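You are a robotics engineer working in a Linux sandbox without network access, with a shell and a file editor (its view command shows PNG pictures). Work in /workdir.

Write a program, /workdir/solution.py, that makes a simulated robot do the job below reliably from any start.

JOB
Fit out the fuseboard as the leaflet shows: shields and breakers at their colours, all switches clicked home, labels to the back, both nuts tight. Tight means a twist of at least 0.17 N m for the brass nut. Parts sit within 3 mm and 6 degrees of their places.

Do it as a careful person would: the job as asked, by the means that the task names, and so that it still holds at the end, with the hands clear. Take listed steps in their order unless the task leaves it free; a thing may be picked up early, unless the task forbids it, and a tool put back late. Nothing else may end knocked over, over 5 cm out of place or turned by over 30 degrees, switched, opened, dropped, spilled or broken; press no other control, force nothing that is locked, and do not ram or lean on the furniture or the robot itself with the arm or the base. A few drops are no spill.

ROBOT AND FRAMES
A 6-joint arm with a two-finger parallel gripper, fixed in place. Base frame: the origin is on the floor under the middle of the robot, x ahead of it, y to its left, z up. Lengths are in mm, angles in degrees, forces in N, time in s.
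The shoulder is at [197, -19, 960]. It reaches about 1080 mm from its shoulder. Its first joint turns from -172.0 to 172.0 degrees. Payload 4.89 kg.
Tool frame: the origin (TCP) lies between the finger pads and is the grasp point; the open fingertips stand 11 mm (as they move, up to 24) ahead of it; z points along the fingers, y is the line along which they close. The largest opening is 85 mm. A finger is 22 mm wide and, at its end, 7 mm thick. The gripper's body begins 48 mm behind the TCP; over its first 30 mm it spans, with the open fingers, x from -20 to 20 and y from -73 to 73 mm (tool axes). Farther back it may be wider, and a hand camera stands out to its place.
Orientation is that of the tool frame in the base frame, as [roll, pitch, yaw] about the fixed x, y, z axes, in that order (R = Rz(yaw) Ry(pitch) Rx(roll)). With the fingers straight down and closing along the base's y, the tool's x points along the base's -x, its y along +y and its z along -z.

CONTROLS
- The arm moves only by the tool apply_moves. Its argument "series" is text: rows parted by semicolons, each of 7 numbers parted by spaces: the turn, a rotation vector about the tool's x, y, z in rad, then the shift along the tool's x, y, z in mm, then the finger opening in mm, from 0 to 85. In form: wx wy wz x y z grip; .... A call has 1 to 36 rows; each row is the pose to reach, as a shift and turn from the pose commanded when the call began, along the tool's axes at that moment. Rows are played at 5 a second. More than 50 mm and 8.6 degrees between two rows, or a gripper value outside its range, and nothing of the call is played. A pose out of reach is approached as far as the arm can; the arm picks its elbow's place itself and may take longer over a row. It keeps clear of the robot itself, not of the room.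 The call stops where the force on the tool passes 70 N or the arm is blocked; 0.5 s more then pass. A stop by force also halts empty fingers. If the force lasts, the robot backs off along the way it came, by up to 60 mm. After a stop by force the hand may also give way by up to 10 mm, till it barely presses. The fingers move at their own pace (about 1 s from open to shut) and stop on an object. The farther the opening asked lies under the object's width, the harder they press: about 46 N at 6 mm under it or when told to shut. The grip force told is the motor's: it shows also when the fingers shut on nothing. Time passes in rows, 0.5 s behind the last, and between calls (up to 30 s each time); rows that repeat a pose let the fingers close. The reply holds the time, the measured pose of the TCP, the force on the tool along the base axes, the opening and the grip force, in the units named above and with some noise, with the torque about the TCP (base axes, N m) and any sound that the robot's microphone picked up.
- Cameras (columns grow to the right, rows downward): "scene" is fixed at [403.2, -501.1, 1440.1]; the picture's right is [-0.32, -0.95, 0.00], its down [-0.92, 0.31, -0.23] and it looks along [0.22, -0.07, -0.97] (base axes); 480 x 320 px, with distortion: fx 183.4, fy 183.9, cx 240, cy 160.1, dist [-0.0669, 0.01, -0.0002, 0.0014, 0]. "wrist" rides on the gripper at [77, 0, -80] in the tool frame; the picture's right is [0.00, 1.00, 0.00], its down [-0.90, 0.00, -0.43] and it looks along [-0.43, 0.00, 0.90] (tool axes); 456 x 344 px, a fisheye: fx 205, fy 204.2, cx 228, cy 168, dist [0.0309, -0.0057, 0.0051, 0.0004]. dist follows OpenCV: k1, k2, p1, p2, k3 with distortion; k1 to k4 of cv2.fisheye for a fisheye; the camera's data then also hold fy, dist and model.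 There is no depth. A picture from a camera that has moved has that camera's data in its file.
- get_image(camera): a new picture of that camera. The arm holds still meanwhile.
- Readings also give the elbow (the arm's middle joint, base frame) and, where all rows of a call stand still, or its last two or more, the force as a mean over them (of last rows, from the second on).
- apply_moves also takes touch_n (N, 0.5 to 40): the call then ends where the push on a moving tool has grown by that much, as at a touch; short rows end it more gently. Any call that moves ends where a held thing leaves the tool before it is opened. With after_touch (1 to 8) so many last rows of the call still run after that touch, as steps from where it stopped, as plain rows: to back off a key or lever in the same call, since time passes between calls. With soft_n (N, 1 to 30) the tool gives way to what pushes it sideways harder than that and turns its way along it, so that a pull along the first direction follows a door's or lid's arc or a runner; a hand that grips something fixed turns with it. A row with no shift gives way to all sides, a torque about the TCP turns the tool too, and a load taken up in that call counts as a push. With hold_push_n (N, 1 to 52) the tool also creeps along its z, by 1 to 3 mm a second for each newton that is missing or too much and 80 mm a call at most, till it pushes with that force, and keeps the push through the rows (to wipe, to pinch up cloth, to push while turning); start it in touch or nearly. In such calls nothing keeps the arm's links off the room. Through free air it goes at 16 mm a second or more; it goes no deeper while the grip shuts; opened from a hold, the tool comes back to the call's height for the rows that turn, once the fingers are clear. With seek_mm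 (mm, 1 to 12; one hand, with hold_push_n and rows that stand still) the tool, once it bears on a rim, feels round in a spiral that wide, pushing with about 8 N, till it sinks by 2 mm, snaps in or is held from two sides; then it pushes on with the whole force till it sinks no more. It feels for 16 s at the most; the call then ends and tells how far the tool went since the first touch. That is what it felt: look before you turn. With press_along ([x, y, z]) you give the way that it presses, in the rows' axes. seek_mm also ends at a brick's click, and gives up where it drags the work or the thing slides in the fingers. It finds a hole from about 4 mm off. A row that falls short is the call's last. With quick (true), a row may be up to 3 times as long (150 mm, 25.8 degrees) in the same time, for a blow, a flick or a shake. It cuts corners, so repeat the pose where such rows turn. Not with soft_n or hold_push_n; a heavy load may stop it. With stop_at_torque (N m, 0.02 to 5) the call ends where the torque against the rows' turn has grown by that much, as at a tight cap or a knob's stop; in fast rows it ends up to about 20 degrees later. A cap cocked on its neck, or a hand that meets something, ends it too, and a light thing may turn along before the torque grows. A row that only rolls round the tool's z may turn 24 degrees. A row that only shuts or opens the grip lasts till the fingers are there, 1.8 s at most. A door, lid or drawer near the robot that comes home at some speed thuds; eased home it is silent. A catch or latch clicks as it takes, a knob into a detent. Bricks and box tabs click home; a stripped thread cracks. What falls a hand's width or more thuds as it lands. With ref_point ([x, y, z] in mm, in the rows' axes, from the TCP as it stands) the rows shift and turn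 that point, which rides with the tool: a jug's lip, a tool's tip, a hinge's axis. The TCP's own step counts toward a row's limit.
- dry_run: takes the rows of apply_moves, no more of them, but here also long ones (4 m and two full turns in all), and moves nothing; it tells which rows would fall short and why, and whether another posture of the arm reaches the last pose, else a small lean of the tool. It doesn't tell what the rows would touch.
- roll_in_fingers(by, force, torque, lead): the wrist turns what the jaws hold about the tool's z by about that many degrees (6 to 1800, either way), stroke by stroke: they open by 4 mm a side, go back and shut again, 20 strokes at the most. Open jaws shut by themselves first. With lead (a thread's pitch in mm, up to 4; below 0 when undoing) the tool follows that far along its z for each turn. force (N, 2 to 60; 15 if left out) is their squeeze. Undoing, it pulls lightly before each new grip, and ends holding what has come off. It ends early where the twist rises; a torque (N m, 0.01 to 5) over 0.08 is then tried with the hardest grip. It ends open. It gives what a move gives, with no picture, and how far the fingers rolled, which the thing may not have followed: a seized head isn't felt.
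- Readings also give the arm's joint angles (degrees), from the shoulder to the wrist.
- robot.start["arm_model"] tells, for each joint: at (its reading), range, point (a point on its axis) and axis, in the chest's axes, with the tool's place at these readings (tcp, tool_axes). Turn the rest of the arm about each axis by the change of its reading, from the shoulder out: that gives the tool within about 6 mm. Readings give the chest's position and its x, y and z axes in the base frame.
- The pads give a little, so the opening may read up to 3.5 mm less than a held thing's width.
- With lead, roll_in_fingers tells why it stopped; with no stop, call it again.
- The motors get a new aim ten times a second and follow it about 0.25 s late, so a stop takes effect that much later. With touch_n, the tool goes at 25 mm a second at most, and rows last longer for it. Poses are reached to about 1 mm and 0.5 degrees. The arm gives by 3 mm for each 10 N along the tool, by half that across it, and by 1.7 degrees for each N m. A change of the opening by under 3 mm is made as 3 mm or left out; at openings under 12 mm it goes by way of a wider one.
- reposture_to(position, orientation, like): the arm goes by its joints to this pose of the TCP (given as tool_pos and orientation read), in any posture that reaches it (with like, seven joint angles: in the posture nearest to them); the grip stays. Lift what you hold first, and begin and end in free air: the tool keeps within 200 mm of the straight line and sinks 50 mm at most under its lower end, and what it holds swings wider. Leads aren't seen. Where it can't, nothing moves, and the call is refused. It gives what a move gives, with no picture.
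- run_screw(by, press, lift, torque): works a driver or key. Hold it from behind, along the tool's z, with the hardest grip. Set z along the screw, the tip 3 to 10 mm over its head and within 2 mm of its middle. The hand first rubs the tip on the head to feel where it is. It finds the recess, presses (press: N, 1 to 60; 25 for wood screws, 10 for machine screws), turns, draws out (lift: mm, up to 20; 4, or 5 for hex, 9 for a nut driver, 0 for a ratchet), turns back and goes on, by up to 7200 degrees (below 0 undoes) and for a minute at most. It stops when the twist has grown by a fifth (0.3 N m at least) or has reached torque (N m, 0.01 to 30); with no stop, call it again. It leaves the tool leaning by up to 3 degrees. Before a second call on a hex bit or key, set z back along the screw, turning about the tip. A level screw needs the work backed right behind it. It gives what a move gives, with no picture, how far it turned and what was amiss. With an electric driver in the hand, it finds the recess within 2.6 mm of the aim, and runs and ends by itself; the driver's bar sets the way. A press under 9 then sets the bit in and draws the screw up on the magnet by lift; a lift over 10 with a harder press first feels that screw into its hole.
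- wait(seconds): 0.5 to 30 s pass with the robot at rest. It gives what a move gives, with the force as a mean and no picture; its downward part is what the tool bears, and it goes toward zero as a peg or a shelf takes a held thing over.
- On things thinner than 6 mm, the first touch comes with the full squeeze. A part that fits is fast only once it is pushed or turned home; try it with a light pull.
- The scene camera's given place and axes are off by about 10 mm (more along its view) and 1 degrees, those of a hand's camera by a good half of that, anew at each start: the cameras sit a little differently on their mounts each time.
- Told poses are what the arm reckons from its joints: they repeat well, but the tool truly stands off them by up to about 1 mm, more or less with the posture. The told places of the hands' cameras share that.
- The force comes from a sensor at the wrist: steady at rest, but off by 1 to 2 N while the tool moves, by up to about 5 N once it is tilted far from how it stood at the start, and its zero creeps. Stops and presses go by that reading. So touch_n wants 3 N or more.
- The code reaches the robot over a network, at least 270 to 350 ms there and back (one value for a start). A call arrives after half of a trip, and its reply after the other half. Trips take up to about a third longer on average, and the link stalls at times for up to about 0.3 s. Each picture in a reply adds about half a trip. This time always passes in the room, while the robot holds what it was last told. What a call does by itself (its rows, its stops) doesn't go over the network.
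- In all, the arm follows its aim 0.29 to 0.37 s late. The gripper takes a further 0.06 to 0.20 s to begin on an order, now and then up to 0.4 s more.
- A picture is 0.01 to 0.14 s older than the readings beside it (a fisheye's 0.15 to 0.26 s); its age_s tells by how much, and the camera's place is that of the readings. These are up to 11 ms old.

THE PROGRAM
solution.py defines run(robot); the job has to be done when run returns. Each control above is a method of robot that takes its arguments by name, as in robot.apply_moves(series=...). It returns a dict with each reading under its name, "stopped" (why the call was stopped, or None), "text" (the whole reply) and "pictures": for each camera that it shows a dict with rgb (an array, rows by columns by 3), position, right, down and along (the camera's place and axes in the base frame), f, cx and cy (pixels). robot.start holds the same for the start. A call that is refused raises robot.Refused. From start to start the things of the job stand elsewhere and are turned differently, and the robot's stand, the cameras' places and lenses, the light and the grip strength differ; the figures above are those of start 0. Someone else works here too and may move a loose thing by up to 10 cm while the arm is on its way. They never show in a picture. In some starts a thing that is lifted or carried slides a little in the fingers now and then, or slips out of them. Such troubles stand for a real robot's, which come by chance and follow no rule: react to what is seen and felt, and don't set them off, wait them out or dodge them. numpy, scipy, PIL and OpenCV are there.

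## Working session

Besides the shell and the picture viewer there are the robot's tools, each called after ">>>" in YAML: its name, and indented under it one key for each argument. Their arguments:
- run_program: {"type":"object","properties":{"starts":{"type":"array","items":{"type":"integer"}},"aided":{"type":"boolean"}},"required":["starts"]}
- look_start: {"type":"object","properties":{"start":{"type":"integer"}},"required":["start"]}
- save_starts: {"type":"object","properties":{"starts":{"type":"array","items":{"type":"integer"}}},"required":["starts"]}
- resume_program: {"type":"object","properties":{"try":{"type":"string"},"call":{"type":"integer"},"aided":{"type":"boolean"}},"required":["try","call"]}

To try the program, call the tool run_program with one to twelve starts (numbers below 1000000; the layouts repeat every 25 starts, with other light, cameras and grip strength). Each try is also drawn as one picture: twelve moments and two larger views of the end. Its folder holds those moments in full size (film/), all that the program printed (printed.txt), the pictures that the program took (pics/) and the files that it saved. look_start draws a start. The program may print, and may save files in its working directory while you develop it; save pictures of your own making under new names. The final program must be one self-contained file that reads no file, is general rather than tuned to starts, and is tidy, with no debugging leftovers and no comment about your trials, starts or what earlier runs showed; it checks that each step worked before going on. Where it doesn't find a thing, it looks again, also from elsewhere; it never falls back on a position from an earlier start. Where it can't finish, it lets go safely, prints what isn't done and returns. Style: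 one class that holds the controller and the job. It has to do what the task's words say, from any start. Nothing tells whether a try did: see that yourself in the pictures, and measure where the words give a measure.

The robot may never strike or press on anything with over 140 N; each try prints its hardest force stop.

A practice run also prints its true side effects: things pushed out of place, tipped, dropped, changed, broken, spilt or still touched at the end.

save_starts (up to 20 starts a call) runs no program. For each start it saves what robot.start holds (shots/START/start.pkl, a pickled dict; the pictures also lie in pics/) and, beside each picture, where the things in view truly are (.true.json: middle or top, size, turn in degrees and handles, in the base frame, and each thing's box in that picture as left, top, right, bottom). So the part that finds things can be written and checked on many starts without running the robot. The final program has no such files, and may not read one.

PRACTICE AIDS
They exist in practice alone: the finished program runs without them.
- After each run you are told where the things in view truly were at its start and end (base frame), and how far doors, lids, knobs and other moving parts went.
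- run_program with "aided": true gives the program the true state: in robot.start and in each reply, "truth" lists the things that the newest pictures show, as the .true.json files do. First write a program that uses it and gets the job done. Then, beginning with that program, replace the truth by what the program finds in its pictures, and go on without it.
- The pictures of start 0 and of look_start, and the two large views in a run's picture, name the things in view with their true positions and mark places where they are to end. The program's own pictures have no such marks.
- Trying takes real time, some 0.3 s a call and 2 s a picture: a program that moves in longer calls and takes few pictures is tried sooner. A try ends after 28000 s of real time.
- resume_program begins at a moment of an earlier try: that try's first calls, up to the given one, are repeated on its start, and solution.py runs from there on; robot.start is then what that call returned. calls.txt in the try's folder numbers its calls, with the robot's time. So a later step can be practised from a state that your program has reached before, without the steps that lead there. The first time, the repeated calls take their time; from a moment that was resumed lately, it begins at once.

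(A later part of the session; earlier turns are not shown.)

```bash
cd /workdir/dev; cat p4_search.py
```

```text
# ------------------------------------------------------------------------------- finding the parts

MAT = np.array([(x, y, 0) for x in range(-360, 361, 20) for y in range(-225, 91, 20)])
SURE, LIKELY = 0.72, 0.6
ANY_HUE, GROUNDS = (-999, 999, 1), ('table', 'mat', 'stand')
# Each look of a material: what lies behind it, then hue, saturation and brightness against the mat
# as lowest value, highest value and the softness of those limits.
LOOKS = {
    'green': [('any', (100, 155, 10), (0.2, 2, 0.08), (0.3, 9, 0.1))],
    'red': [('any', (-15, 10.5, 4), (0.36, 2, 0.08), (0.55, 9, 0.1))],
    'yellow': [('any', (40.5, 66, 2.5), (0.3, 2, 0.04), (0.85, 9, 0.1)), ('mat', (38, 66, 3), (0.2, 2, 0.05), (0.8, 9, 0.1))],
    'blue': [('any', (200, 240, 8), (0.24, 2, 0.08), (0.4, 9, 0.1))],
    'orange': [('any', (11, 28, 2.5), (0.32, 2, 0.06), (1.08, 9, 0.12)), ('mat', (11, 31, 3), (0.45, 2, 0.2), (0.8, 9, 0.1))],
    'white': [('any', ANY_HUE, (-1, 0.14, 0.04), (1.15, 9, 0.15))],
    'dark': [('any', ANY_HUE, (-1, 0.14, 0.05), (-1, 0.72, 0.2)), ('any', (19, 330, 5), (-1, 2, 1), (-1, 0.6, 0.15)),
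             ('mat', ANY_HUE, (-1, 2, 1), (-1, 0.62, 0.2)), ('stand', ANY_HUE, (-1, 0.42, 0.1), (-1, 0.85, 0.15))],
    'brass': [('any', (37.5, 58, 2), (0.4, 2, 0.08), (0.5, 9, 0.1)), ('mat', (34, 58, 3), (0.2, 2, 0.08), (0.45, 9, 0.1))],
    'grey': [('any', ANY_HUE, (-1, 0.14, 0.05), (1.0, 9, 0.3)), ('table', ANY_HUE, (-1, 0.16, 0.05), (0.6, 9, 0.15)),
             ('stand', ANY_HUE, (-1, 0.14, 0.05), (0.7, 9, 0.15))],
    'brown': [('any', (14, 29.5, 2.5), (0.27, 2, 0.06), (0.2, 1.2, 0.1))],
}


FAR, DIRECTIONS = 60000, {}


def packed(values):
    """Values from -1 to 1 as bytes."""
    return np.rint(127 * (np.clip(values, -1, 1) + 1)).astype(np.uint8)


def unpacked(values):
    return np.float32(values) / 127 - 1


def depth_of(view, blocks):
    """The distance to the nearest block at each pixel."""
    depth = np.full(view.rays.shape[:2], FAR, np.uint16)
    corners = corners_of(blocks)
    outlines = project(view, np.concatenate([corners, (corners + corners[:, [1, 3, 0, 2, 5, 7, 4, 6]]) / 2], 1))
    for block, outline in zip(blocks, outlines):
        (left, top), (right, bottom) = np.maximum(outline.min(0) - 6, 0), np.maximum(outline.max(0) + 7, 0)
        patch = np.s_[int(top):int(bottom), int(left):int(right)]
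        rays = view.rays[patch].reshape(-1, 3) @ np.float32(view.camera[:3, :3].T)
        reach = reach_of(view.camera[:3, 3], rays, block[None]).reshape(depth[patch].shape)
        depth[patch] = np.minimum(depth[patch], reach + 0.5)
    return depth


def prepare(view, board, grey):
    """Work out what the fixed things hide in a view, and the mat's grey in it.
    The grey of an earlier view serves where this one shows too little of the mat."""
    pixels, lens = np.dstack(np.indices(view.rgb.shape[:2])[::-1]), (*view.focal, *view.centre, *view.lens)
    if lens not in DIRECTIONS:
        DIRECTIONS[lens] = directions_of(view, pixels).astype(np.float32)
    view.rays, view.maps = DIRECTIONS[lens], {}
    fixed = placed(board, np.vstack([BOARD.boxes, TRAY.boxes[1:]]))
    blind = ~in_picture(view, pixels) | (depth_of(view, view.hand + np.r_[0, 0, 0, 1, 1, 1, [0] * 9]) < FAR)
    view.depth = np.where(blind, np.uint16(0), depth_of(view, fixed))
    over_mat = depth_of(view, placed(board, box(373, (-236, 98), (-1, 0))[None])) < FAR
    view.behind = np.where(view.depth < FAR, GROUNDS.index('stand'), over_mat).astype(np.uint8)
    mat = colours_at(view, apply(board, MAT), fixed) + 5
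    if grey is not None:
        balanced = mat / grey
        mat = mat[np.ptp(balanced, axis=1) < 0.13 * balanced.max(1)]
    elif len(mat):
        mat = mat[mat[:, 2] / mat[:, 0] > np.percentile(mat[:, 2] / mat[:, 0], 55)]
    view.grey = np.median(mat[mat[:, 1] >= np.percentile(mat[:, 1], 40)], 0) if len(mat) > 12 else grey
    return view


def material_map(view, material):
    """How well each pixel suits a material, packed."""
    if material == 'label':
        return np.maximum.reduce([material_map(view, colour) for colour in COLOURS])
    if material not in view.maps:
        balanced = cv2.GaussianBlur((np.float32(view.rgb) + 5) / np.float32(view.grey), (0, 0), 0.6)
        hue, saturation, value = cv2.split(cv2.cvtColor(balanced, cv2.COLOR_RGB2HSV))
        features, best = (hue - np.float32(360) * (hue > 330), saturation, value), np.float32(-1)
        for behind, *limits in LOOKS[material]:
            fit = np.minimum.reduce([np.minimum(x - low, high - x) / soft for x, (low, high, soft) in zip(features, limits)])
            best = np.maximum(best, fit if behind == 'any' else np.where(view.behind == GROUNDS.index(behind), fit, -1))
        view.maps[material] = packed(best)
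    return view.maps[material]


def edge_maps(view):
    """For six directions, how much each pixel looks like an edge that runs that way, packed."""
    if 'edges' not in view.maps:
        tone = cv2.GaussianBlur(np.log(np.float32(view.rgb) + 30), (0, 0), 0.9)
        dx, dy = (cv2.Sobel(tone, -1, *order, scale=0.125) for order in ((1, 0), (0, 1)))
        xx, xy, yy = (cv2.transform(a * b, np.full((1, 3), 1 / 3)) for a, b in ((dx, dx), (dx, dy), (dy, dy)))
        across = [np.sqrt(abs(float(s * s) * xx - float(2 * s * c) * xy + float(c * c) * yy)) for c, s, _ in spokes(12)[:6]]
        ridges = (np.tanh(np.maximum(across[k] - across[k - 3] - 0.004, 0) / 0.035) for k in range(6))
        view.maps['edges'] = [packed(cv2.GaussianBlur(m, (0, 0), 1.0) - 0.7 * cv2.blur(m, (15, 15))) for m in ridges]
    return view.maps['edges']


def evidence_for(view, shape, others):
    """The edge maps and those of a shape's materials, one under the other, without what other things
    account for. Only the cover accounts for what is brown, and for nothing else."""
    used, layer = np.unique(shape.skin[:, 7].astype(int), return_inverse=True)
    depth, ceiling = view.depth, np.full(view.depth.shape, packed(1.0))
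    for covers in (False, True):
        theirs = depth_of(view, blocks_of([other for other in others if (other.shape is COVER) == covers]))
        taken = cv2.dilate((theirs < view.depth).astype(np.uint8), np.ones((3, 3), np.uint8)) > 0
        limit = np.maximum(packed(1.0) - material_map(view, 'brown'), packed(0.0)) if covers and taken.any() else packed(0.0)
        depth, ceiling = np.minimum(depth, theirs), np.where(taken, np.minimum(ceiling, limit), ceiling)
    maps = [np.minimum(material_map(view, MATERIALS[k]), packed(1.0) if shape is COVER else ceiling) for k in used]
    main = np.maximum(maps[list(used).index(MATERIALS.index(shape.material))], np.minimum(np.max(maps, 0), packed(0.4)))
    return Record(view=view, maps=np.vstack(edge_maps(view) + maps), depth=depth, layer=6 + layer, main=main,
                  others=blocks_of(others))


def sight(clue, seen, eyes, shape, places):
    """Pixels and distances of a shape's samples for a stack of poses, and how much each one counts."""
    points = apply(seen, places)
    distance = np.sqrt(np.einsum('ijk,ijk->ij', points, points))
    pixels = np.clip(pixels_of(clue.view, points), 0, np.float32(clue.depth.shape[::-1]) - 1)
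    weight = (cv2.remap(clue.depth, pixels, None, cv2.INTER_NEAREST) > distance - 3) * (200 / np.maximum(distance, 130)) ** 2
    body, outer = np.float32(shape.boxes[0]), ~inside(places, shape.boxes[0], 0.1)
    if outer.any() and shape is not COVER:
        slowness = 1 / (eyes[:, None] - places[outer] + 1e-6)
        middle, spread = (body[:3] - places[outer]) * slowness, body[3:] * abs(slowness)
        near = np.maximum.reduce(np.moveaxis(middle - spread, -1, 0).copy())
        weight[:, outer] *= (near < 0) | (near > np.minimum.reduce(np.moveaxis(middle + spread, -1, 0).copy()))
    return pixels, distance, weight


def tally(clues, poses, shape, every=1):
    """For each pose: how much of the area seen suits the shape's materials, that area, how much of
    the edge length seen lies on edges, and that length."""
    skin, edges = np.float32(shape.skin[::every]), np.float32(shape.edges[::every])
    sums = np.zeros((4, len(poses)))
    for clue in clues:
        seen, height = np.float32(inv(clue.view.camera) @ poses), len(clue.depth)
        eyes = -(seen[:, None, :3, 3] @ seen[:, :3, :3])[:, 0]
        pixels, distance, weight = sight(clue, seen, eyes, shape, skin[:, :3])
        area = weight * skin[:, 6] * np.maximum(eyes @ skin[:, 3:6].T - dot(skin[:, :3], skin[:, 3:6]), 0) / distance
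        pixels[..., 1] += height * clue.layer[::every]
        sums[:2] += dot(area, unpacked(sample(clue.maps, pixels))), area.sum(1)

        pixels, distance, weight = sight(clue, seen, eyes, shape, edges[:, :3])
        one, other = (eyes @ edges[:, k:k + 3].T - dot(edges[:, :3], edges[:, k:k + 3]) for k in (6, 9))
        dx, dy = np.moveaxis(pixels_of(clue.view, apply(seen, edges[:, :3] + edges[:, 3:6])) - pixels, -1, 0)
        shows = np.where(edges[:, 12] > 0, one * other < 0, np.maximum(one, other) > 0.1 * distance)
        length = weight * shows * edges[:, 13] * np.minimum(np.hypot(dx, dy) * distance / 200, 1)
        pixels[..., 1] += height * (np.rint(np.arctan2(dy, dx) * (6 / np.pi)) % 6)
        sums[2:] += dot(length, unpacked(sample(clue.maps, pixels))), length.sum(1)
    return every * sums


def climb(score, poses, steps, axes=range(6), arm=25.0):
    """Move each pose uphill on a score, in shrinking steps along and about its own axes."""
    probes, best = np.eye(6)[list(axes)] * np.r_[1, 1, 1, [57.3 / arm] * 3], score(poses)
    for step in steps:
        tried = poses[:, None] @ twist(step * np.vstack([probes, -probes]))
        values = score(tried.reshape(-1, 4, 4)).reshape(len(poses), -1)
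        plus, minus = np.split(values, 2, 1)
        bend = np.maximum(2 * best[:, None] - plus - minus, abs(plus - minus).max(1, keepdims=True) / 3 + 1e-6)
        joint = poses @ twist(step * np.clip((plus - minus) / (2 * bend), -1, 1) @ probes)
        tried = np.concatenate([poses[:, None], joint[:, None], tried], 1)
        values = np.c_[best, score(joint), values]
        poses, best = tried[np.arange(len(poses)), values.argmax(1)], values.max(1)
    return poses, best


def seeds_for(clues, points, count):
    """The points, well apart, at which most views show a shape's main material."""
    total, weight = np.full(len(points), -0.5), np.full(len(points), 0.5)
    for clue in clues:
        blurred = cv2.GaussianBlur(unpacked(clue.main), (0, 0), 3) - 0.5 * (cv2.blur(unpacked(clue.main), (71, 71)) + 1)
        distance = norm(points - clue.view.camera[:3, 3], axis=1)
        column, row = np.clip(project(clue.view, points).round().astype(int), 0, np.array(blurred.shape[::-1]) - 1).T
        seen = (clue.depth[row, column] > distance) * (250 / np.maximum(distance, 200)) ** 2
        total, weight = total + seen * blurred[row, column], weight + seen
    rating, seeds = total / weight, []
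    while len(seeds) < count and rating.max(initial=-1) > -0.1:
        seeds.append(points[rating.argmax()])
        rating[norm((points - seeds[-1]) * (1, 1, 0.6), axis=1) < 20] = -1
    return seeds


def nearest_views(views, point, count):
    """The views that show a point best."""
    showing = [view for view in views if in_picture(view, project(view, point), 12)
               and view.depth[tuple(project(view, point)[::-1].astype(int))] > 0]
    return sorted(showing, key=lambda view: norm(view.camera[:3, 3] - point))[:count]


def sunk(board, poses, shape):
    """How far poses put a shape's body into the table or the fixed things."""
    body = shape.boxes[0]
    points = apply(inv(board) @ poses, body[:3] + body[3:] * np.vstack([CORNERS, EYE, -EYE]) * (0.8 if shape is NUT else 1))
    depth = (FIXED[:, 3:] - abs(points[:, :, None] - FIXED[:, :3])).min(-1).max(-1)
    return np.maximum(np.maximum(depth, TABLE - points[..., 2]).max(1) - 2, 0)


def best_of(poses, values, count, mm):
    """The best poses that differ from each other by some distance or a like turn."""
    chosen, values = [], values.copy()
    while len(chosen) < count and np.isfinite(values.max()):
        chosen.append(poses[values.argmax()])
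        values[norm((poses - chosen[-1])[:, :3] * (20, 20, 20, 1), axis=(1, 2)) < mm] = -np.inf
    return np.array(chosen)


def merit_of(clues, board, shape, poses, every=1):
    """How well the pictures bear out each of some poses of a shape."""
    suited, area, edged, length = tally(clues, poses, shape, every)
    return suited + 14 * (edged - 0.28 * length) - (0.04 * area + 40) * sunk(board, poses, shape)


def judge(clues, board, shape, blocks, T, **freedom):
    """A thing at a pose that is refined on its edges, with its marks of quality."""
    T, share = fit_edges([clue.view for clue in clues], T, shape, blocks, (3, 2.5, 2, 1.5, 1.5), **freedom)
    suited, area, edged, length = tally(clues, T[None], shape)[:, 0]
    overlap = -room_of(placed(T[None], shape.boxes[:1]), clues[0].others, -5.0)[0] - 5
    quality = (suited / (area + 100) + 2 * edged / (length + 20) + share) / 3 - (sunk(board, T[None], shape)[0] + overlap) / 30
    return Record(shape=shape, pose=T, quality=quality, share=share, area=area,
                  merit=merit_of(clues, board, shape, T[None])[0])


def locate(clues, board, shape, blocks, starts, rough=True):
    """The best fit of a shape that can be reached from some starting poses."""
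    score, sparse = (partial(merit_of, clues, board, shape, every=every) for every in (1, 1 if shape is NUT else 3))
    arm = min(norm(shape.boxes[0, 3:]), 90)
    values = np.concatenate([sparse(starts[k:k + 1000]) for k in range(0, len(starts), 1000)])
    for keep, steps in ((30, (7, 5)), (12, (4, 4, 3)), (6, (2.5, 2)))[0 if rough else 1:]:
        starts, values = climb(sparse, best_of(starts, values, keep, 2 * steps[0]), steps, arm=arm)
    starts = best_of(starts, values, 3, 5)
    if shape.kind in ('breaker', 'main', 'nut'):
        middle = shift(*shape.boxes[0, :3])
        starts = np.vstack([starts, starts[0] @ middle @ twist(180 * np.eye(6)[3:]) @ inv(middle)])
    options = [judge(clues, board, shape, blocks, T) for T in best_of(*climb(score, starts, (2, 1.5, 1), arm=arm), 3, 4)]
    return max(options, key=lambda option: option.merit)


def rank_of(option):
    """What fits of one thing in unlike stances are compared by. A nut looks much the same from all sides,
    so its edges count for more; a lying one, whose curved top has few, is given the benefit of the doubt."""
    if option.shape is NUT:
        return option.quality + option.share + 0.08 * (abs(option.pose[2, 2]) < 0.5)
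    return option.merit


def locate_near(clues, board, shape, blocks, point):
    """The best fit of a shape in any of its stances with its body's middle near a point."""
    headings = turn('z', np.arange(0, shape.turns, 20)[:, None])
    offsets, options = np.vstack([np.zeros(3), 0.4 * norm(shape.boxes[0, 3:]) * spokes(6)]), []
    for stances in (STANDING, ON_SIDE) if shape is NUT else (shape.stances,):
        rotations = np.vstack([headings @ stance for stance in stances])
        starts = pose(rotations[:, None], point + offsets) @ shift(*-shape.boxes[0, :3])
        options.append(locate(clues, board, shape, blocks, starts.reshape(-1, 4, 4)))
    return max(options, key=rank_of)


def follow(views, board, shape, others, T):
    """A thing found again at or near a pose. The cover may also hang on one stud or both."""
    clues = [evidence_for(view, shape, others) for view in views]
    solid = np.vstack([placed(board, FIXED), blocks_of(others)])
    steps = np.vstack([np.zeros(6), 9 * np.eye(6), -9 * np.eye(6)])
    if shape is COVER:
        steps = np.vstack([steps, [(0, 0, z, 0, tilt, 0) for z, tilt in ((12, 4.5), (12, -4.5), (24, 0), (30, 0))]])
    kept, local = judge(clues, board, shape, solid, T), locate(clues, board, shape, solid, T @ twist(steps), rough=False)
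    best = kept if kept.merit + 0.03 * abs(kept.merit) > local.merit else local
    if len(views) > 1 and shape is not COVER and best.quality < (0.86 if shape is NUT else SURE):
        other = locate_near(clues, board, shape, solid, apply(T, shape.boxes[0, :3]))
        if rank_of(other) > rank_of(best) + 0.03 * abs(rank_of(best)):
            return other
    return best


def follow_in_hand(view, board, shape, others, T):
    """A held thing found again. One view tells little of its distance, so that is kept unless the
    thing has clearly slid, which it does mostly downwards and only in the plane of the pads."""
    clues, solid, hold = [evidence_for(view, shape, others)], blocks_of(others), inv(T) @ view.tool
    x, _, z = apply(inv(view.tool), T[:3, 3]) - CAMERA_MOUNT[:3, 3]
    sight_line = pose(hold[:3, :3] @ turn('y', np.degrees(np.arctan2(x, z))))
    spread = (0.02, 0.3, 0.02, 0.3, 0.1, 0.2) if shape is COVER else (0.5, 0.3, 0.04, 0.05, 0.15, 0.1)
    kept = judge(clues, board, shape, solid, T, spread=spread, frame=sight_line)

    def score(poses):
        aside = norm((poses[:, :2, 3] - T[:2, 3]), axis=1)
        return merit_of(clues, board, shape, poses) - 0.02 * kept.area * aside

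    slides = twist([(x, 0, z, 0, tilt, 0) for x in (-5, 0, 5) for z in (0, 4, 8, 13) for tilt in (-16, -8, 0, 8, 16)])
    tools, values = climb(lambda tools: score(tools @ inv(hold)), view.tool @ slides, (3, 2, 1), (0, 2, 4))
    upright = pose(T[:3, :3].T @ turn('z', heading_of(view.tool[:3, 1]) - 90), hold[:3, 3])
    options = [judge(clues, board, shape, solid, start, spread=(0.1, 0.3, 3, 0.1, 1, 0.1), frame=upright)
               for start in [T] + list(best_of(tools, values, 3, 3) @ inv(hold))]
    slid = max(options, key=lambda option: option.quality)
    return slid if slid.quality > kept.quality + (0.13 if apart(T, kept.pose)[0] < 1.5 else -0.03) else kept


def settle(views, T, shape, blocks):
    """A pose refined in some views, and set level if that suits them about as well."""
    T, share = fit_edges(views, T, shape, blocks, (2, 1.5, 1.5), (2, 2, 2, 1, 1, 1))
    k = abs(T[2, :3]).argmax()
    tipped = np.cross(np.sign(T[2, k]) * T[:3, k], UP)
    if norm(tipped) > 0.14 or shape is NUT and k != 2:
        return T
    flat = pose(Rotation.from_rotvec(np.arcsin(norm(tipped)) * tipped / (norm(tipped) + 1e-9)).as_matrix() @ T[:3, :3], T[:3, 3])
    flat, flat_share = fit_edges(views, flat, shape, blocks, (2, 1.5, 1.5), (2, 2, 2, 1e-3, 1e-3, 1), pose(flat[:3, :3].T))
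    return flat if flat_share > share - 0.04 else T


def label_of(views, breaker, others):
    """How well a breaker's label and toggle suit each colour, summed over the area seen."""
    skin = BREAKER.skin[BREAKER.skin[:, 7] == MATERIALS.index('label')]
    points, normals = apply(breaker.pose, skin[:, :3]), skin[:, 3:6] @ breaker.pose[:3, :3].T
    total = np.zeros(len(COLOURS))
    for view in views:
        towards, pixels = view.camera[:3, 3] - points, project(view, points)
        distance = norm(towards, axis=1)
        shown = in_picture(view, pixels) & unhidden(view, points, blocks_of(others + [breaker]))
        weight = shown * np.maximum(dot(towards, normals) / distance - 0.2, 0) * (200 / distance) ** 2
        total += [weight @ (unpacked(sample(material_map(view, colour), pixels[None])[0]) + 1) for colour in COLOURS]
    return total


def grooves_on(view, T, side, blocks):
    """How plainly a broad face of a shield shows the underside's two grooves; about 1 at the limit."""
    along = np.arange(-25, 25.1, 0.5)
    points = apply(T, [(half * x, y, 7 * side) for half in (-1, 1) for x in (8.5, 9.5, 10.5) for y in along])
    colours = colours_at(view, points, blocks)
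    if len(colours) < len(points):
        return 1.0
    tone = np.log(colours + 30).reshape(2, 3, len(along), 3).mean(1)
    left, right = gaussian_filter1d(tone, 1, 1) - gaussian_filter1d(tone, 4, 1, mode='nearest')
    weaker = min((left * right)[abs(abs(along - middle) - 4) < 2.1].mean() for middle in (-16, 16))
    return np.sqrt(max(weaker, 0)) / 0.008


def hole_in(view, T, side, blocks):
    """How plainly an end of a nut shows the threaded hole; about 1 at the limit."""
    disc = np.vstack([radius * spokes(12) for radius in (1, 2.5, 4, 5.5)])
    colours = colours_at(view, apply(T, np.vstack([disc + (2.15 + side * z) * UP for z in (8.35, 12.65)])), blocks)
    if len(colours) < 2 * len(disc):
        return 1.0
    dark, bright = np.percentile(colours[:, :2].sum(1) + 20, (4, 75))
    return np.log(bright / dark) / 0.45


def face_checked(views, thing, others):
    """The pose of a shield or a nut, turned over if the views show its underside where its top was
    thought to be or the reverse."""
    T, middle, vote = thing.pose, shift(*thing.shape.boxes[0, :3]), 0.0
    for view in views:
        eye = apply(inv(T), view.camera[:3, 3])
        if abs(eye[2]) > 0.6 * norm(eye):
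            underside = (hole_in if thing.shape is NUT else grooves_on)(view, T, np.sign(eye[2]), blocks_of(others))
            vote += np.sign(eye[2]) * (1 - underside)
    return T @ middle @ pose(turn('y', 180 * (vote < 0))) @ inv(middle)


def search(views, board, shape, others, points, likely, count):
    """Up to so many things of a shape, best first: at one of some likely poses or with their bodies
    near some of the points."""
    found, tries, likely = [], 4 * count + 6, list(likely)
    while tries > 0 and sum(thing.quality > SURE for thing in found) < count:
        known, clues = others + found, {}
        clues.update((id(view), evidence_for(view, shape, known)) for view in views)
        solid = np.vstack([placed(board, FIXED), blocks_of(known)])
        seeds = [] if likely else seeds_for(clues.values(), points, tries)
        tries, thing = tries if likely else len(seeds), None
        while (likely or seeds) and not (thing and thing.quality > LIKELY):
            if likely:
                starts = likely.pop(0)
                seed, fit = starts[:, :3, 3].mean(0), partial(locate, starts=starts)
            else:
                seed, tries = seeds.pop(0), tries - 1
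                points, fit = points[norm((points - seed) * (1, 1, 0.6), axis=1) > 16], partial(locate_near, point=seed)
            near = [clues[id(view)] for view in nearest_views(views, seed, 5)]
            thing = fit(near, board, shape, solid) if len(near) > 1 else None
        if thing and thing.quality > LIKELY:
            found.append(thing)
    return sorted(found, key=lambda thing: -thing.quality)[:count]
```

```bash
cd /workdir/dev; cat p3_vision.py; cat footer.py; cat mk.sh; cat x_flip.py; cat t_groove.py; cat short.py; cat dv.py
```

```text
# --------------------------------------------------------------------------------------- pictures

def view_of(picture, correction, gap):
    """A picture of the hand camera, with the camera's told pose corrected by its calibration."""
    axes = Rotation.from_matrix(np.array([picture['right'], picture['down'], picture['along']]).T).as_matrix()
    told = pose(axes, picture['position'])
    tool = told @ inv(CAMERA_MOUNT)
    return Record(rgb=np.array(picture['rgb'], np.uint8), told=told, camera=told @ correction, tool=tool,
                  hand=placed(tool, np.vstack([finger_boxes(gap), PALM[:2]])), lens=np.r_[picture['dist'][::-1], 1],
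                  focal=np.array([picture['f'], picture['fy']]), centre=np.array([picture['cx'], picture['cy']]))


def pixels_of(view, seen):
    """The pixels of points given in the camera's frame."""
    off_axis = np.hypot(seen[..., 0], seen[..., 1]) + 1e-6
    angle = np.arctan2(off_axis, seen[..., 2])
    scale = angle * np.polyval(view.lens.astype(seen.dtype), angle * angle) / off_axis
    return seen[..., :2] * scale[..., None] * view.focal.astype(seen.dtype) + view.centre.astype(seen.dtype)


def project(view, points):
    return pixels_of(view, apply(inv(view.camera), points))


def in_picture(view, pixels, border=3):
    height, width = view.rgb.shape[:2]
    offset = pixels - view.centre
    return (dot(offset, offset) < (width / 2 - 5 - border) ** 2) & (abs(pixels[..., 1] - height / 2) < height / 2 - border)


def directions_of(view, pixels):
    """Unit directions in the camera's frame through pixels."""
    plane = (pixels - view.centre) / view.focal
    radius, angles = norm(plane, axis=-1, keepdims=True) + 1e-9, np.linspace(0, 1.5, 200)
    angle = np.interp(radius, angles * np.polyval(view.lens, angles ** 2), angles)
    return np.concatenate([plane / radius * np.sin(angle), np.cos(angle)], -1)


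def sample(image, pixels):
    """An image's values at a table of pixels."""
    values = cv2.remap(image, pixels.astype(np.float32), None, cv2.INTER_LINEAR, borderMode=cv2.BORDER_REPLICATE)
    return values.astype(np.float32)


def reach_of(origin, rays, blocks, grown=0.0):
    """How far rays from one point go until they enter each block; infinite where they miss it."""
    axes = blocks[:, 6:].reshape(-1, 3, 3)
    middle, half = axes @ (blocks[:, :3] - origin)[..., None], np.maximum(blocks[:, 3:6, None] + grown, 0.3)
    slowness = 1 / ((axes @ rays.T).astype(np.float32) + 1e-9)
    middle, spread = middle.astype(np.float32) * slowness, half.astype(np.float32) * abs(slowness)
    near, far = (middle - spread).max(1), (middle + spread).min(1)
    return np.where((far > near) & (near > 0), near, np.inf)


def unhidden(view, points, blocks):
    """Which points neither the hand nor any of the blocks hides from the camera."""
    eye = view.camera[:3, 3]
    distance = norm(points - eye, axis=1)
    rays = (points - eye) / distance[:, None]
    free = reach_of(eye, rays, view.hand, 1.0).min(0)
    return np.minimum(free, reach_of(eye, rays, blocks, -0.7).min(0, initial=np.inf)) > distance - 1


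def colours_at(view, points, blocks=np.zeros((0, 15))):
    """The colours of those points that the view shows."""
    pixels = project(view, points)
    return sample(view.rgb, pixels[None])[0][in_picture(view, pixels) & unhidden(view, points, blocks)]


# ------------------------------------------------------------------------------- fitting by edges

def match_edges(view, T, shape, blocks, span):
    """The visible edge samples of a shape, each with the nearest strong edge of the picture across it."""
    edges, eye = shape.edges, apply(inv(T), view.camera[:3, 3])
    towards = eye - edges[:, :3]
    towards /= norm(towards, axis=1, keepdims=True)
    one, other = dot(towards, edges[:, 6:9]), dot(towards, edges[:, 9:12])
    edges = edges[np.where(edges[:, 12] > 0, one * other < 0, np.maximum(one, other) > 0.15)]
    points = apply(T, edges[:, :3])
    pixels = project(view, points)
    along = project(view, apply(T, edges[:, :3] + edges[:, 3:6])) - pixels
    length = norm(along, axis=1)
    solid = blocks if shape is NUT else np.vstack([blocks, placed(T, shape.boxes)])
    keep = in_picture(view, pixels) & (length > 0.3) & unhidden(view, points, solid)
    if not keep.any():
        return None
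    pixels, along = pixels[keep], along[keep] / length[keep, None]
    across, steps = along[:, ::-1] * (1, -1), np.arange(-span - 1.5, span + 1.6, 0.5)
    lines = pixels[:, None] + steps[:, None] * across[:, None]
    profile = sum(sample(view.rgb, lines + side * along[:, None]) for side in (-1, 0, 1)) / 3
    slope = 2 * norm(gaussian_filter1d(profile, 1.2, axis=1, order=1, mode='nearest'), axis=2)
    before, here, after = slope[:, :-2], slope[:, 1:-1], slope[:, 2:]
    peaks = np.where((here > before) & (here >= after), here, 0)
    best = np.arange(len(pixels)), (np.sqrt(peaks) * np.exp(-(steps[1:-1] / span) ** 2)).argmax(1)
    bend = np.minimum(before[best] - 2 * here[best] + after[best], -1e-6)
    offset = steps[1:-1][best[1]] + np.clip((before[best] - after[best]) / bend, -1, 1) / 4
    return Record(view=view, points=edges[keep, :3], pixels=pixels + offset[:, None] * across, across=across,
                  offset=offset, weight=np.clip(10 * peaks[best] / (profile.mean((1, 2)) + 30) - 0.15, 0, 1))


def misfit(match, seen):
    """How far a match's samples lie off their edges, for one or several poses in the camera's frame."""
    return dot(pixels_of(match.view, apply(seen, match.points)) - match.pixels, match.across)


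def robust_step(residuals, weights, drift, spread, span):
    """A Gauss-Newton step from residuals at a point (first row) and at small steps off it."""
    slopes, step = (residuals[1:] - residuals[0]) / NUDGE, np.zeros(len(drift))
    for _ in range(5):
        trust = slopes * weights / (1 + ((residuals[0] + step @ slopes) / (0.25 * span)) ** 2)
        step = -np.linalg.solve(trust @ slopes.T + np.diag(1 / spread ** 2), trust @ residuals[0] + drift / spread ** 2)
    return step


NUDGE = 0.01
NUDGES = twist(np.vstack([np.zeros(6), NUDGE * np.eye(6)]))


def fit_edges(views, T, shape, blocks, spans, spread=(5,) * 6, frame=np.eye(4)):
    """A pose refined on the edges in some views, and the share of its edges that the views bear out.
    The spread tells how far it is expected to move along and about the axes of a frame on the shape."""
    first, share, nudges = T @ frame, 0.0, frame @ NUDGES @ inv(frame)
    for span in spans:
        matches = [m for m in (match_edges(view, T, shape, blocks, span) for view in views) if m]
        if not matches:
            break
        residuals = np.hstack([misfit(m, inv(m.view.camera) @ T @ nudges) for m in matches])
        weights = np.hstack([m.weight for m in matches])
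        share = np.mean(np.sqrt(weights) * np.exp(-residuals[0] ** 2 / 2))
        step = robust_step(residuals, weights, untwist(inv(first) @ T @ frame), np.array(spread, float), span)
        T = T @ frame @ twist(step) @ inv(frame)
    return T, share


def calibrate(views, board, correction, spans):
    """The board's pose and the camera's correction that together fit views from several sides."""
    still = np.repeat(NUDGES[:1], 6, 0)
    board_nudges, camera_nudges = np.vstack([NUDGES, still]), np.vstack([NUDGES[:1], still, NUDGES[1:]])
    spread = np.array([5, 5, 5, 0.002, 0.002, 2, 5, 5, 5, 1, 1, 1])
    for span in spans:
        matches = [m for m in (match_edges(view, board, BOARD, blocks_of([]), span) for view in views) if m]
        residuals = np.hstack([misfit(m, inv(m.view.camera @ camera_nudges) @ board @ board_nudges) for m in matches])
        step = robust_step(residuals, np.hstack([m.weight for m in matches]), np.zeros(12), spread, span)
        board, correction = board @ twist(step[:6]), correction @ twist(step[6:])
        for view in views:
            view.camera = view.told @ correction
    return board, correction, np.mean(abs(residuals[0]) < 1)


# ------------------------------------------------------------------------------- finding the board

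SWATCHES = np.c_[POCKETS, np.full(6, SWATCH_ROW), np.full(6, BOARD_TOP)]
PLAIN_TOP = np.array([(x, y, BOARD_TOP) for x in range(-150, 151, 20) for y in (-40, 40)])
BESIDE_BOARD = np.array([(x, y, 0) for x in range(-180, 181, 20) for y in (-105, -160)]
                        + [(x, y, 0) for x in (-200, 200) for y in range(-80, 81, 20)])


def blobs_of(strength, levels):
    """The weighted middles of the patches where a map passes one of some levels."""
    found, (rows, columns) = [], np.indices(strength.shape)
    for cut in levels:
        count, labels = cv2.connectedComponents((strength > cut).astype(np.uint8))
        x, y, mass = (np.bincount(labels.ravel(), (v * (strength - cut)).ravel(), count) for v in (columns, rows, 1))
        middles = [np.array([x[k], y[k]]) / mass[k] for k in range(1, count) if mass[k] > 0.15]
        found += [middle for middle in middles if all(norm(middle - other) > 2 for other in found)]
    return found


def spot_board(view):
    """The board's pose from its row of swatches in one view, checked on its edges; or None."""
    r, g, b = np.moveaxis(view.rgb / (view.rgb.max(-1, keepdims=True) + 30.0), -1, 0)
    greens, blues = blobs_of(g - np.maximum(r, b), (0.12, 0.04)), blobs_of(b - (r + g) / 2, (0.22, 0.1))
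    best = (0.5, None)
    for pair in itertools.product(greens, blues):
        rays = directions_of(view, np.array(pair)) @ view.camera[:3, :3].T
        green, blue = rays / -rays[:, 2:]
        drop = (POCKETS[3] - POCKETS[0]) / (norm(blue - green) + 1e-6)
        if rays[:, 2].max() > -0.3 or not 100 < drop < 600:
            continue
        board = pose(turn('z', heading_of(blue - green)), view.camera[:3, 3] + drop * green) @ shift(*-SWATCHES[0])
        _, red, yellow, _, orange, _ = sample(view.rgb, project(view, apply(board, SWATCHES))[None])[0]
        if red[0] < 1.25 * red[1] or yellow[1] < 1.15 * yellow[2] or orange[0] < 1.15 * orange[2]:
            continue
        top, mat = (colours_at(view, apply(board, points)).mean(1) for points in (PLAIN_TOP, BESIDE_BOARD))
        if min(len(top), len(mat)) > 8 and np.percentile(top, 20) > 1.1 * np.percentile(mat, 65):
            board, share = fit_edges([view], board, BOARD, blocks_of([]), (4, 3, 2, 2), (8, 8, 8, 0.5, 0.5, 2))
            best = max(best, (share, board), key=lambda option: option[0])
    return best[1]


def rough_calibration(sightings):
    """The board's pose and the camera's correction that agree best with its poses in single views."""
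    marks = np.array([(x, y, BOARD_TOP) for x in (-100, 100) for y in (-56, 30)])

    def unpack(x):
        return level(sightings[0][1]) @ twist(np.r_[x[:3], 0, 0, x[3]]), twist(x[4:])

    def residuals(x):
        board, correction = unpack(x)
        errors = [pixels_of(view, apply(inv(view.told @ correction) @ board, marks)) - project(view, apply(seen, marks))
                  for view, seen in sightings]
        return np.r_[np.ravel(errors), x[4:7] / 12, x[7:]]

    return unpack(least_squares(residuals, np.zeros(10), loss='soft_l1').x)


# ---- development wrapper
import time as _time, pickle as _pickle, traceback as _tb, os as _os
_LOG=open('log.txt','w')
_WAS={}; _DROP={}; _MAXDROP=7; _N=[0]; _RNG=np.random.default_rng()
_J=[None]; _LIMIT=2600
def _log(*a):
    _print('%4.0f'%getattr(_J[0],'now',0),*a,file=_LOG,flush=True)
def _bp(T):
    j=_J[0]; s=untwist(inv(j.board)@T); return '(%.1f %.1f %.1f|%.0f %.0f %.0f)'%tuple(s)
def _nm(sh): return sh.kind if sh.kind!='shield' else sh.material+'_sh'
def _wrapf(name,fmt):
    f=globals()[name]
    def g(*a,**k):
        r=f(*a,**k); t=fmt(r,*a,**k)
        if t: _log('   ',name,t)
        return r
    globals()[name]=g
_TR=[None]
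def _tr(shape,T):
    if not _TR[0]: return ''
    key={'main':'main','breaker':'breaker','nut':'brass nut','cover':'cover frame'}.get(shape.kind) or shape.material+' shield'
    c=[t for t in _TR[0] if key in t['name'] and 'centre' in t]
    if not c: return ' T?'
    t=min(c,key=lambda t:norm(np.array(t['centre'])-T[:3,3]))
    return ' ERR(%.0f %.0f %.0f t%.0f/%.0f)'%(*(_J[0].board[:3,:3].T@(T[:3,3]-t['centre'])),lean(T[:3,2]),t.get('tilt',-1))
class _Proxy:
    def __init__(s,r): s._r=r
    def __getattr__(s,n): return getattr(s._r,n)
    def get_image(s,**k):
        r=s._r.get_image(**k); _TR[0]=r.get('truth'); return r
def _cmp(T,r): return 'q%.2f a%.0f %s moved %.1f/%.1f'%(r.quality,r.area,_bp(r.pose),*apart(T,r.pose))+_tr(r.shape,r.pose)
_wrapf('follow',lambda r,views,board,shape,others,T: '%s v%s %s'%(_nm(shape),[v.n for v in views],_cmp(T,r)))
_wrapf('follow_in_hand',lambda r,view,board,shape,others,T: '%s v%d %s prior%s'%(_nm(shape),view.n,_cmp(T,r),_tr(shape,T)))
_wrapf('face_checked',lambda r,views,shield,others: r[:3,2]@shield.pose[:3,2]<0 and 'TURNED OVER')
_wrapf('search',lambda r,views,board,shape,others,points,likely,count: count and '%s want %d: '%(_nm(shape),count)+' '.join('q%.2f%s'%(t.quality,_bp(t.pose)) for t in r))
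_print=print
def print(*a):
    if not str(a[0]).startswith('Trouble'): _print(*a)
    else: _log('print',*a)
class Dev(FuseboardJob):
    npic=0; ncall=0
    def note(s,reply):
        s.now=reply['time']; s.ncall+=1; r=super().note(reply)
        ex=[l for l in reply['text'].split('\n') if l.startswith(('heard','fingers rolled','the tool went'))]
        if (r or ex) and getattr(s,'board',None) is not None: _log('    call',_bp(s.tool)[:-1].split('|')[0]+')','F',(s.board[:3,:3].T@s.force).round(1),'g',s.gap,(r or '').replace('the force on the tool changed by as much as was asked','TOUCH').replace('it sank and bears again, or is held from two sides','SANK').replace('stopped in ','')[:60],*ex)
        return r
    def look(s):
        v=super().look(); s.npic+=1; v.n=s.npic
        _pickle.dump(dict(rgb=v.rgb.astype(np.uint8),told=v.told,camera=v.camera,tool=v.tool,hand=v.hand,lens=v.lens,focal=v.focal,centre=v.centre,grey=s.grey,board=s.board,truth=_TR[0],
            things=[(t.shape.kind,t.shape.material,t.pose) for t in s.things()]),open('v%03d.pkl'%v.n,'wb'))
        return v
    def find_board(s):
        r=super().find_board(); _log('board',untwist(s.board).round(1),untwist(s.correction).round(1)); return r
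    def refit_board(s,views):
        b=s.board; super().refit_board(views); _log('    refit',untwist(inv(b)@s.board)[[0,1,5]].round(2))
    def at_home(s,part,place):
        r=super().at_home(part,place); s.off=np.round(s.offset(part,place),1)
        if not r and s.off[0]<15: _log('    not home',place.name,s.off)
        return r
    def advance(s,place):
        if s.now>_LIMIT: raise RuntimeError('time')
        s.cur=place.name; _log('== advance',place.name,'call',s.ncall+s.npic); super().advance(place)
        if place.part: _log('   DONE',place.name,s.off, '' if place.label is None else (place.part.label/place.part.label.sum()).round(2))
    def pick(s,move,views):
        _log('  pick',_nm(move.part.shape),_bp(move.part.pose),'w%.0f/%.0f lean %.0f/%.0f'%(move.width,move.opening,lean(-(move.part.pose@move.hold)[:3,2]),lean(-(move.rest@move.hold)[:3,2])),'->',_bp(move.rest))
        try: super().pick(move,views)
        finally: _log('    gap',s.gap,_bp(move.part.pose),_tr(move.part.shape,move.part.pose))
    def height_over(s,move):
        h=super().height_over(move); _log('    height %.1f F%.1f'%(h,s.force[2])); return h
    def click_home(s,part):
        super().click_home(part); _log('    fast',part.fast)
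    def audit(s): _log('== audit'); super().audit()
    def hunt(s): _log('== hunt',s.lost_at is not None); super().hunt()
    def recover(s):
        import sys; _log('!! TROUBLE',sys.exc_info()[1]); return super().recover()
    def glide(s,poses):
        import sys
        if s.held and sys._getframe(1).f_code.co_name=='travel' and len(poses)>6 and _RNG.random()<_DROP.get(s.held.part.shape.kind,0)and _N[0]<_MAXDROP and _WAS.get(s.cur,0)<1:
            _N[0]+=1; _WAS[s.cur]=1; k=_RNG.integers(3,len(poses)-2); rows=[r for a,b in zip([s.aim]+list(poses),poses[:k+3]) for r in line(a,b,45,8.2)][:36]
            st=untwist(inv(s.aim)@np.array(rows)); w=s.held.width+8
            ser='; '.join(' '.join(f'{v:.5f}' for v in (*np.radians(t[3:]),*t[:3],w if i>=len(rows)-4 else 0)) for i,t in enumerate(st))
            s.note(s.robot.apply_moves(series=ser)); s.aim=s.tool; _log('## INJECT',_nm(s.held.part.shape),_bp(s.tool@inv(s.held.hold))); s.lose_hold()
        super().glide(poses)
    def tighten(s,move):
        super().tighten(move)
def run(robot):
    t0=_time.time(); j=_J[0]=Dev(_Proxy(robot))
    try:
        if 'prepare_test' in globals(): prepare_test(j)
        j.run()
    except Exception:
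        _log(_tb.format_exc()); print(_tb.format_exc()[-60:])
    print('robot %.0f s, real %.0f s, cpu %.0f s, %d calls, %d pics'%(j.now,_time.time()-t0,_time.process_time(),j.ncall,j.npic))
#!/bin/bash
# usage: mk.sh LIMIT 'DROPDICT' [extra.py]
cd /workdir/dev; python build.py dev
cat >> /workdir/solution.py <<EOT
_LIMIT=$1; _DROP=$2
EOT
[ -n "$3" ] && cat $3 >> /workdir/solution.py
python -c "import ast;ast.parse(open('/workdir/solution.py').read())" && echo built
def prepare_test(j):
    def flip(part):
        for tries in range(5):
            try:
                views=j.inspect(part); k=part.shape.kind
                if part.pose[2,2]<-0.8: return
                others=blocks_of(j.things(part)); fixed=furniture(j.board); st=staging_for(part,j.board,fixed,others)
                want=np.where((st.rests[:,2,2]<-0.9)&(st.rests[:,2,3]<j.board[2,3]+30),st.worth,-np.inf)
                move=staged_move(part,st,want,fixed,others,1.2)
                if not move:
                    old=SEATING[k]; SEATING[k]=thinned(HANDLING[k],part.shape)
                    try: move=plan(part,st.rests[np.isfinite(want)],j.board,others,1.2)
                    finally: SEATING[k]=old
                if not move: _log('no flip move'); return
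                move.seats=move.slotted=False; j.pick(move,views); j.carry_out(move,None)
            except Trouble as t:
                j.recover()
                if not any(part is p for p in j.loose): return
    ts=j.take_stock; first=[1]
    def take_stock(views,points):
        ts(views,points)
        if first:
            first.pop(); j.cur='flip'
            for part in [p for p in j.loose if p.shape.kind=='nut']+[p for p in j.loose if p.shape.kind=='shield' and p.shape.material in _FLIP]:
                _log('== FLIP',_nm(part.shape)); flip(part)
            for part in list(j.loose):
                if part.shape is NUT:
                    _log('== CHECK nut'); part.pose=part.pose@shift(0,0,2.15)@pose(turn('y',180*(part.pose[2,2]<-0.8)))@shift(0,0,-2.15)
                    for k in range(4):
                        try:
                            views=j.inspect(part)
                            if part.pose[2,2]>0.9: break
                            move=j.next_move(part,j.places[-1]); 
                            if not move or move.part is not part: break
                            j.pick(move,views); j.carry_out(move,None)
                        except Trouble: j.recover()
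            j.lost_at=None; j.loose=[p for p in j.loose if p.shape.kind!='shield']
    j.take_stock=take_stock
    adv=j.advance
    def advance(place):
        if place.name=='green breaker': raise RuntimeError('enough')
        adv(place)
    j.advance=advance
_FLIP=('white','red','green','orange')
from dv import *
import re,glob,sys
def grooves(view,T,others):
    eye=apply(inv(T),view.camera[:3,3]); side=np.sign(eye[2]); facing=(abs(eye[2])-7)/norm(eye)
    ys=np.arange(-25,25.1,0.5)
    pts=apply(T,np.array([(x,y,7*side) for x in (-10.5,-9.5,-8.5,8.5,9.5,10.5) for y in ys]))
    px=project(view,pts)
    if not (in_picture(view,px)&unhidden(view,pts,blocks_of(others))).all(): return None
    prof=np.log(sample(view.rgb,px[None])[0]+30).reshape(2,3,len(ys),3).mean(1)
    hp=gaussian_filter1d(prof,1,axis=1)-gaussian_filter1d(prof,4,axis=1,mode='nearest')
    pr=(hp[0]*hp[1]).mean(1)
    f=lambda m: 1000*np.sign(m)*np.sqrt(abs(m))
    z=[f(pr[(abs(abs(ys-c)-4)<2.1)].mean()) for c in (-16,16)]
    return side,facing,z[0],z[1],f(pr[abs(ys)<8].mean())
if __name__=='__main__':
  rows=[]
  for lg in sorted(sum([glob.glob('/workdir/runs/%s/log.txt'%g) for g in sys.argv[1:]],[])):
    run=lg.split('/')[-2]
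    for l in open(lg):
        m=re.search(r'follow (\w+)_sh v\[([\d, ]+)\] q([\d.-]+) a\d+ \(([^)]*)\).*?(?:t(\d+)/(\d+))?\)?$',l)
        if not m or float(m[3])<0.6 or ',' not in m[2]: continue
        tt=re.search(r't(\d+)/(\d+)\)',l); 
        s=np.array(m[4].replace('|',' ').split(),float)
        for n in map(int,m[2].split(',')):
            try: v=lv(run,n,False)
            except FileNotFoundError: continue
            T=v.board@twist(s); sh=SHIELDS[COLOURS.index(m[1])]
            r=grooves(v,T,[p for p in v.parts if p.shape is not sh])
            if r: rows.append((run,n,m[1],int(tt[2]) if tt else -1,*r))
  pickle.dump(rows,open('/tmp/gr.pkl','wb'))
  up=[r for r in rows if r[3]<45 and r[5]>0.5]
  for c in COLOURS:
    a=np.array([min(r[6:8]) for r in up if r[2]==c]); 
    if len(a): print(c,len(a),np.percentile(a,[50,90,99,100]).round(1))
  for r in sorted(up,key=lambda r:-min(r[6:8]))[:6]: print(r[:4],np.round(r[4:],1))
  for r in rows:
    if r[3]>=45: print(r[:4],np.round(r[4:],1))
import sys,re
# compact view of a log: one line per move
for run in sys.argv[1:]:
    print('#',run); line=''; last=None
    for l in open('/workdir/runs/%s/log.txt'%run):
        l=l.rstrip(); t=l[:4].strip()
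        if '== ' in l and 'advance' not in l: print(line); line='%s %s'%(t,l[5:].strip()[:30])
        elif '== advance' in l:
            n=l.split('advance ')[1].split(' call')[0]
            if n!=last: print(line); line='%s %s:'%(t,n); last=n
        elif ' pick ' in l:
            m=re.search(r'pick (\S+) \((\S+) (\S+) (\S+)\|.*?\) w(\d+)/\d+ lean (\S+) -> \((\S+) (\S+) (\S+)\|',l); g=m.groups()
            line+=' [%s%.0f,%.0f w%s %s>%.0f,%.0f,%.0f'%(g[0][:1]+g[0][-1:],float(g[1]),float(g[2]),g[4],g[5],*map(float,g[6:]))
        elif ' gap ' in l:
            m=re.search(r't(\d+)/(\d+)',l); line+=(' t%s/%s]'%m.groups() if m else ']')
        elif 'TROUBLE' in l: line+=' !%s(%s)'%(l.split('TROUBLE ')[1][:44],t)
        elif 'TURNED' in l: line+=' TURNED'
        elif 'INJECT' in l: line+=' INJ'
        elif 'no flip' in l: line+=' noflip'
        elif 'Error' in l: line+=' '+l
        elif 'DONE' in l: line+=' OK'
    print(line)
from prog import *
import prog,pickle,time
from show import sheet
CAL=pickle.load(open('/workdir/data/cal.pkl','rb'))
def load(s):
    d=pickle.load(open('/workdir/data/s%d.pkl'%s,'rb')); B,c=CAL[s]
    V={n:view_of(p,c,85) for n,p in d['views'] if p}
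    return B,V,d['truth']
def shape_for(kind,mat): return {'breaker':BREAKER,'main':MAIN,'nut':NUT,'cover':COVER}.get(kind) or SHIELDS[COLOURS.index(mat)]
def overlay(v,things,k=1.5,crop=(0,240,40,416),col=(255,0,255)):
    im=cv2.resize(np.ascontiguousarray(v.rgb[...,::-1]).astype(np.uint8),None,fx=k,fy=k,interpolation=cv2.INTER_CUBIC)
    for t in things:
        m=match_edges(v,t.pose,t.shape,blocks_of([]),2)
        if m:
            for p in project(v,apply(t.pose,m.points)): cv2.circle(im,tuple(((p+.5)*k-.5).round().astype(int)),1 if k>1.9 else 0,col,-1)
    return np.ascontiguousarray(im[int(crop[0]*k):int(crop[1]*k),int(crop[2]*k):int(crop[3]*k)][::-1,::-1])
def lv(run,n,prep=True):
    d=Record(**pickle.load(open('/workdir/runs/%s/v%03d.pkl'%(run,n),'rb'))); d.n=n
    d.parts=[Record(shape=shape_for(k,m),pose=T) for k,m,T in d.things]
    if prep and d.board is not None: prepare(d,d.board,d.grey)
    return d
def held(v): return min(v.parts,key=lambda p:norm(p.pose[:3,3]-v.tool[:3,3]))
def zoom(v,things,centre,r=60,k=4,cols=((255,0,255),(0,255,255),(0,0,255)),txt=None):
    c=project(v,centre).round().astype(int)
    im=cv2.getRectSubPix(np.ascontiguousarray(v.rgb[...,::-1]).astype(np.uint8),(2*r+1,2*r+1),(float(c[0]),float(c[1])))
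    im=cv2.resize(im,None,fx=k,fy=k,interpolation=cv2.INTER_CUBIC)
    for t,col in zip(things,list(cols)*9):
        m=match_edges(v,t.pose,t.shape,blocks_of([]),2)
        if m:
            for p in project(v,apply(t.pose,m.points)): cv2.circle(im,tuple(((p-c+r+.5)*k-.5).round().astype(int)),1,col,-1)
    im=np.ascontiguousarray(im[::-1,::-1]); cv2.putText(im,txt or str(v.n),(5,20),0,.6,(0,255,0),2); return im
```

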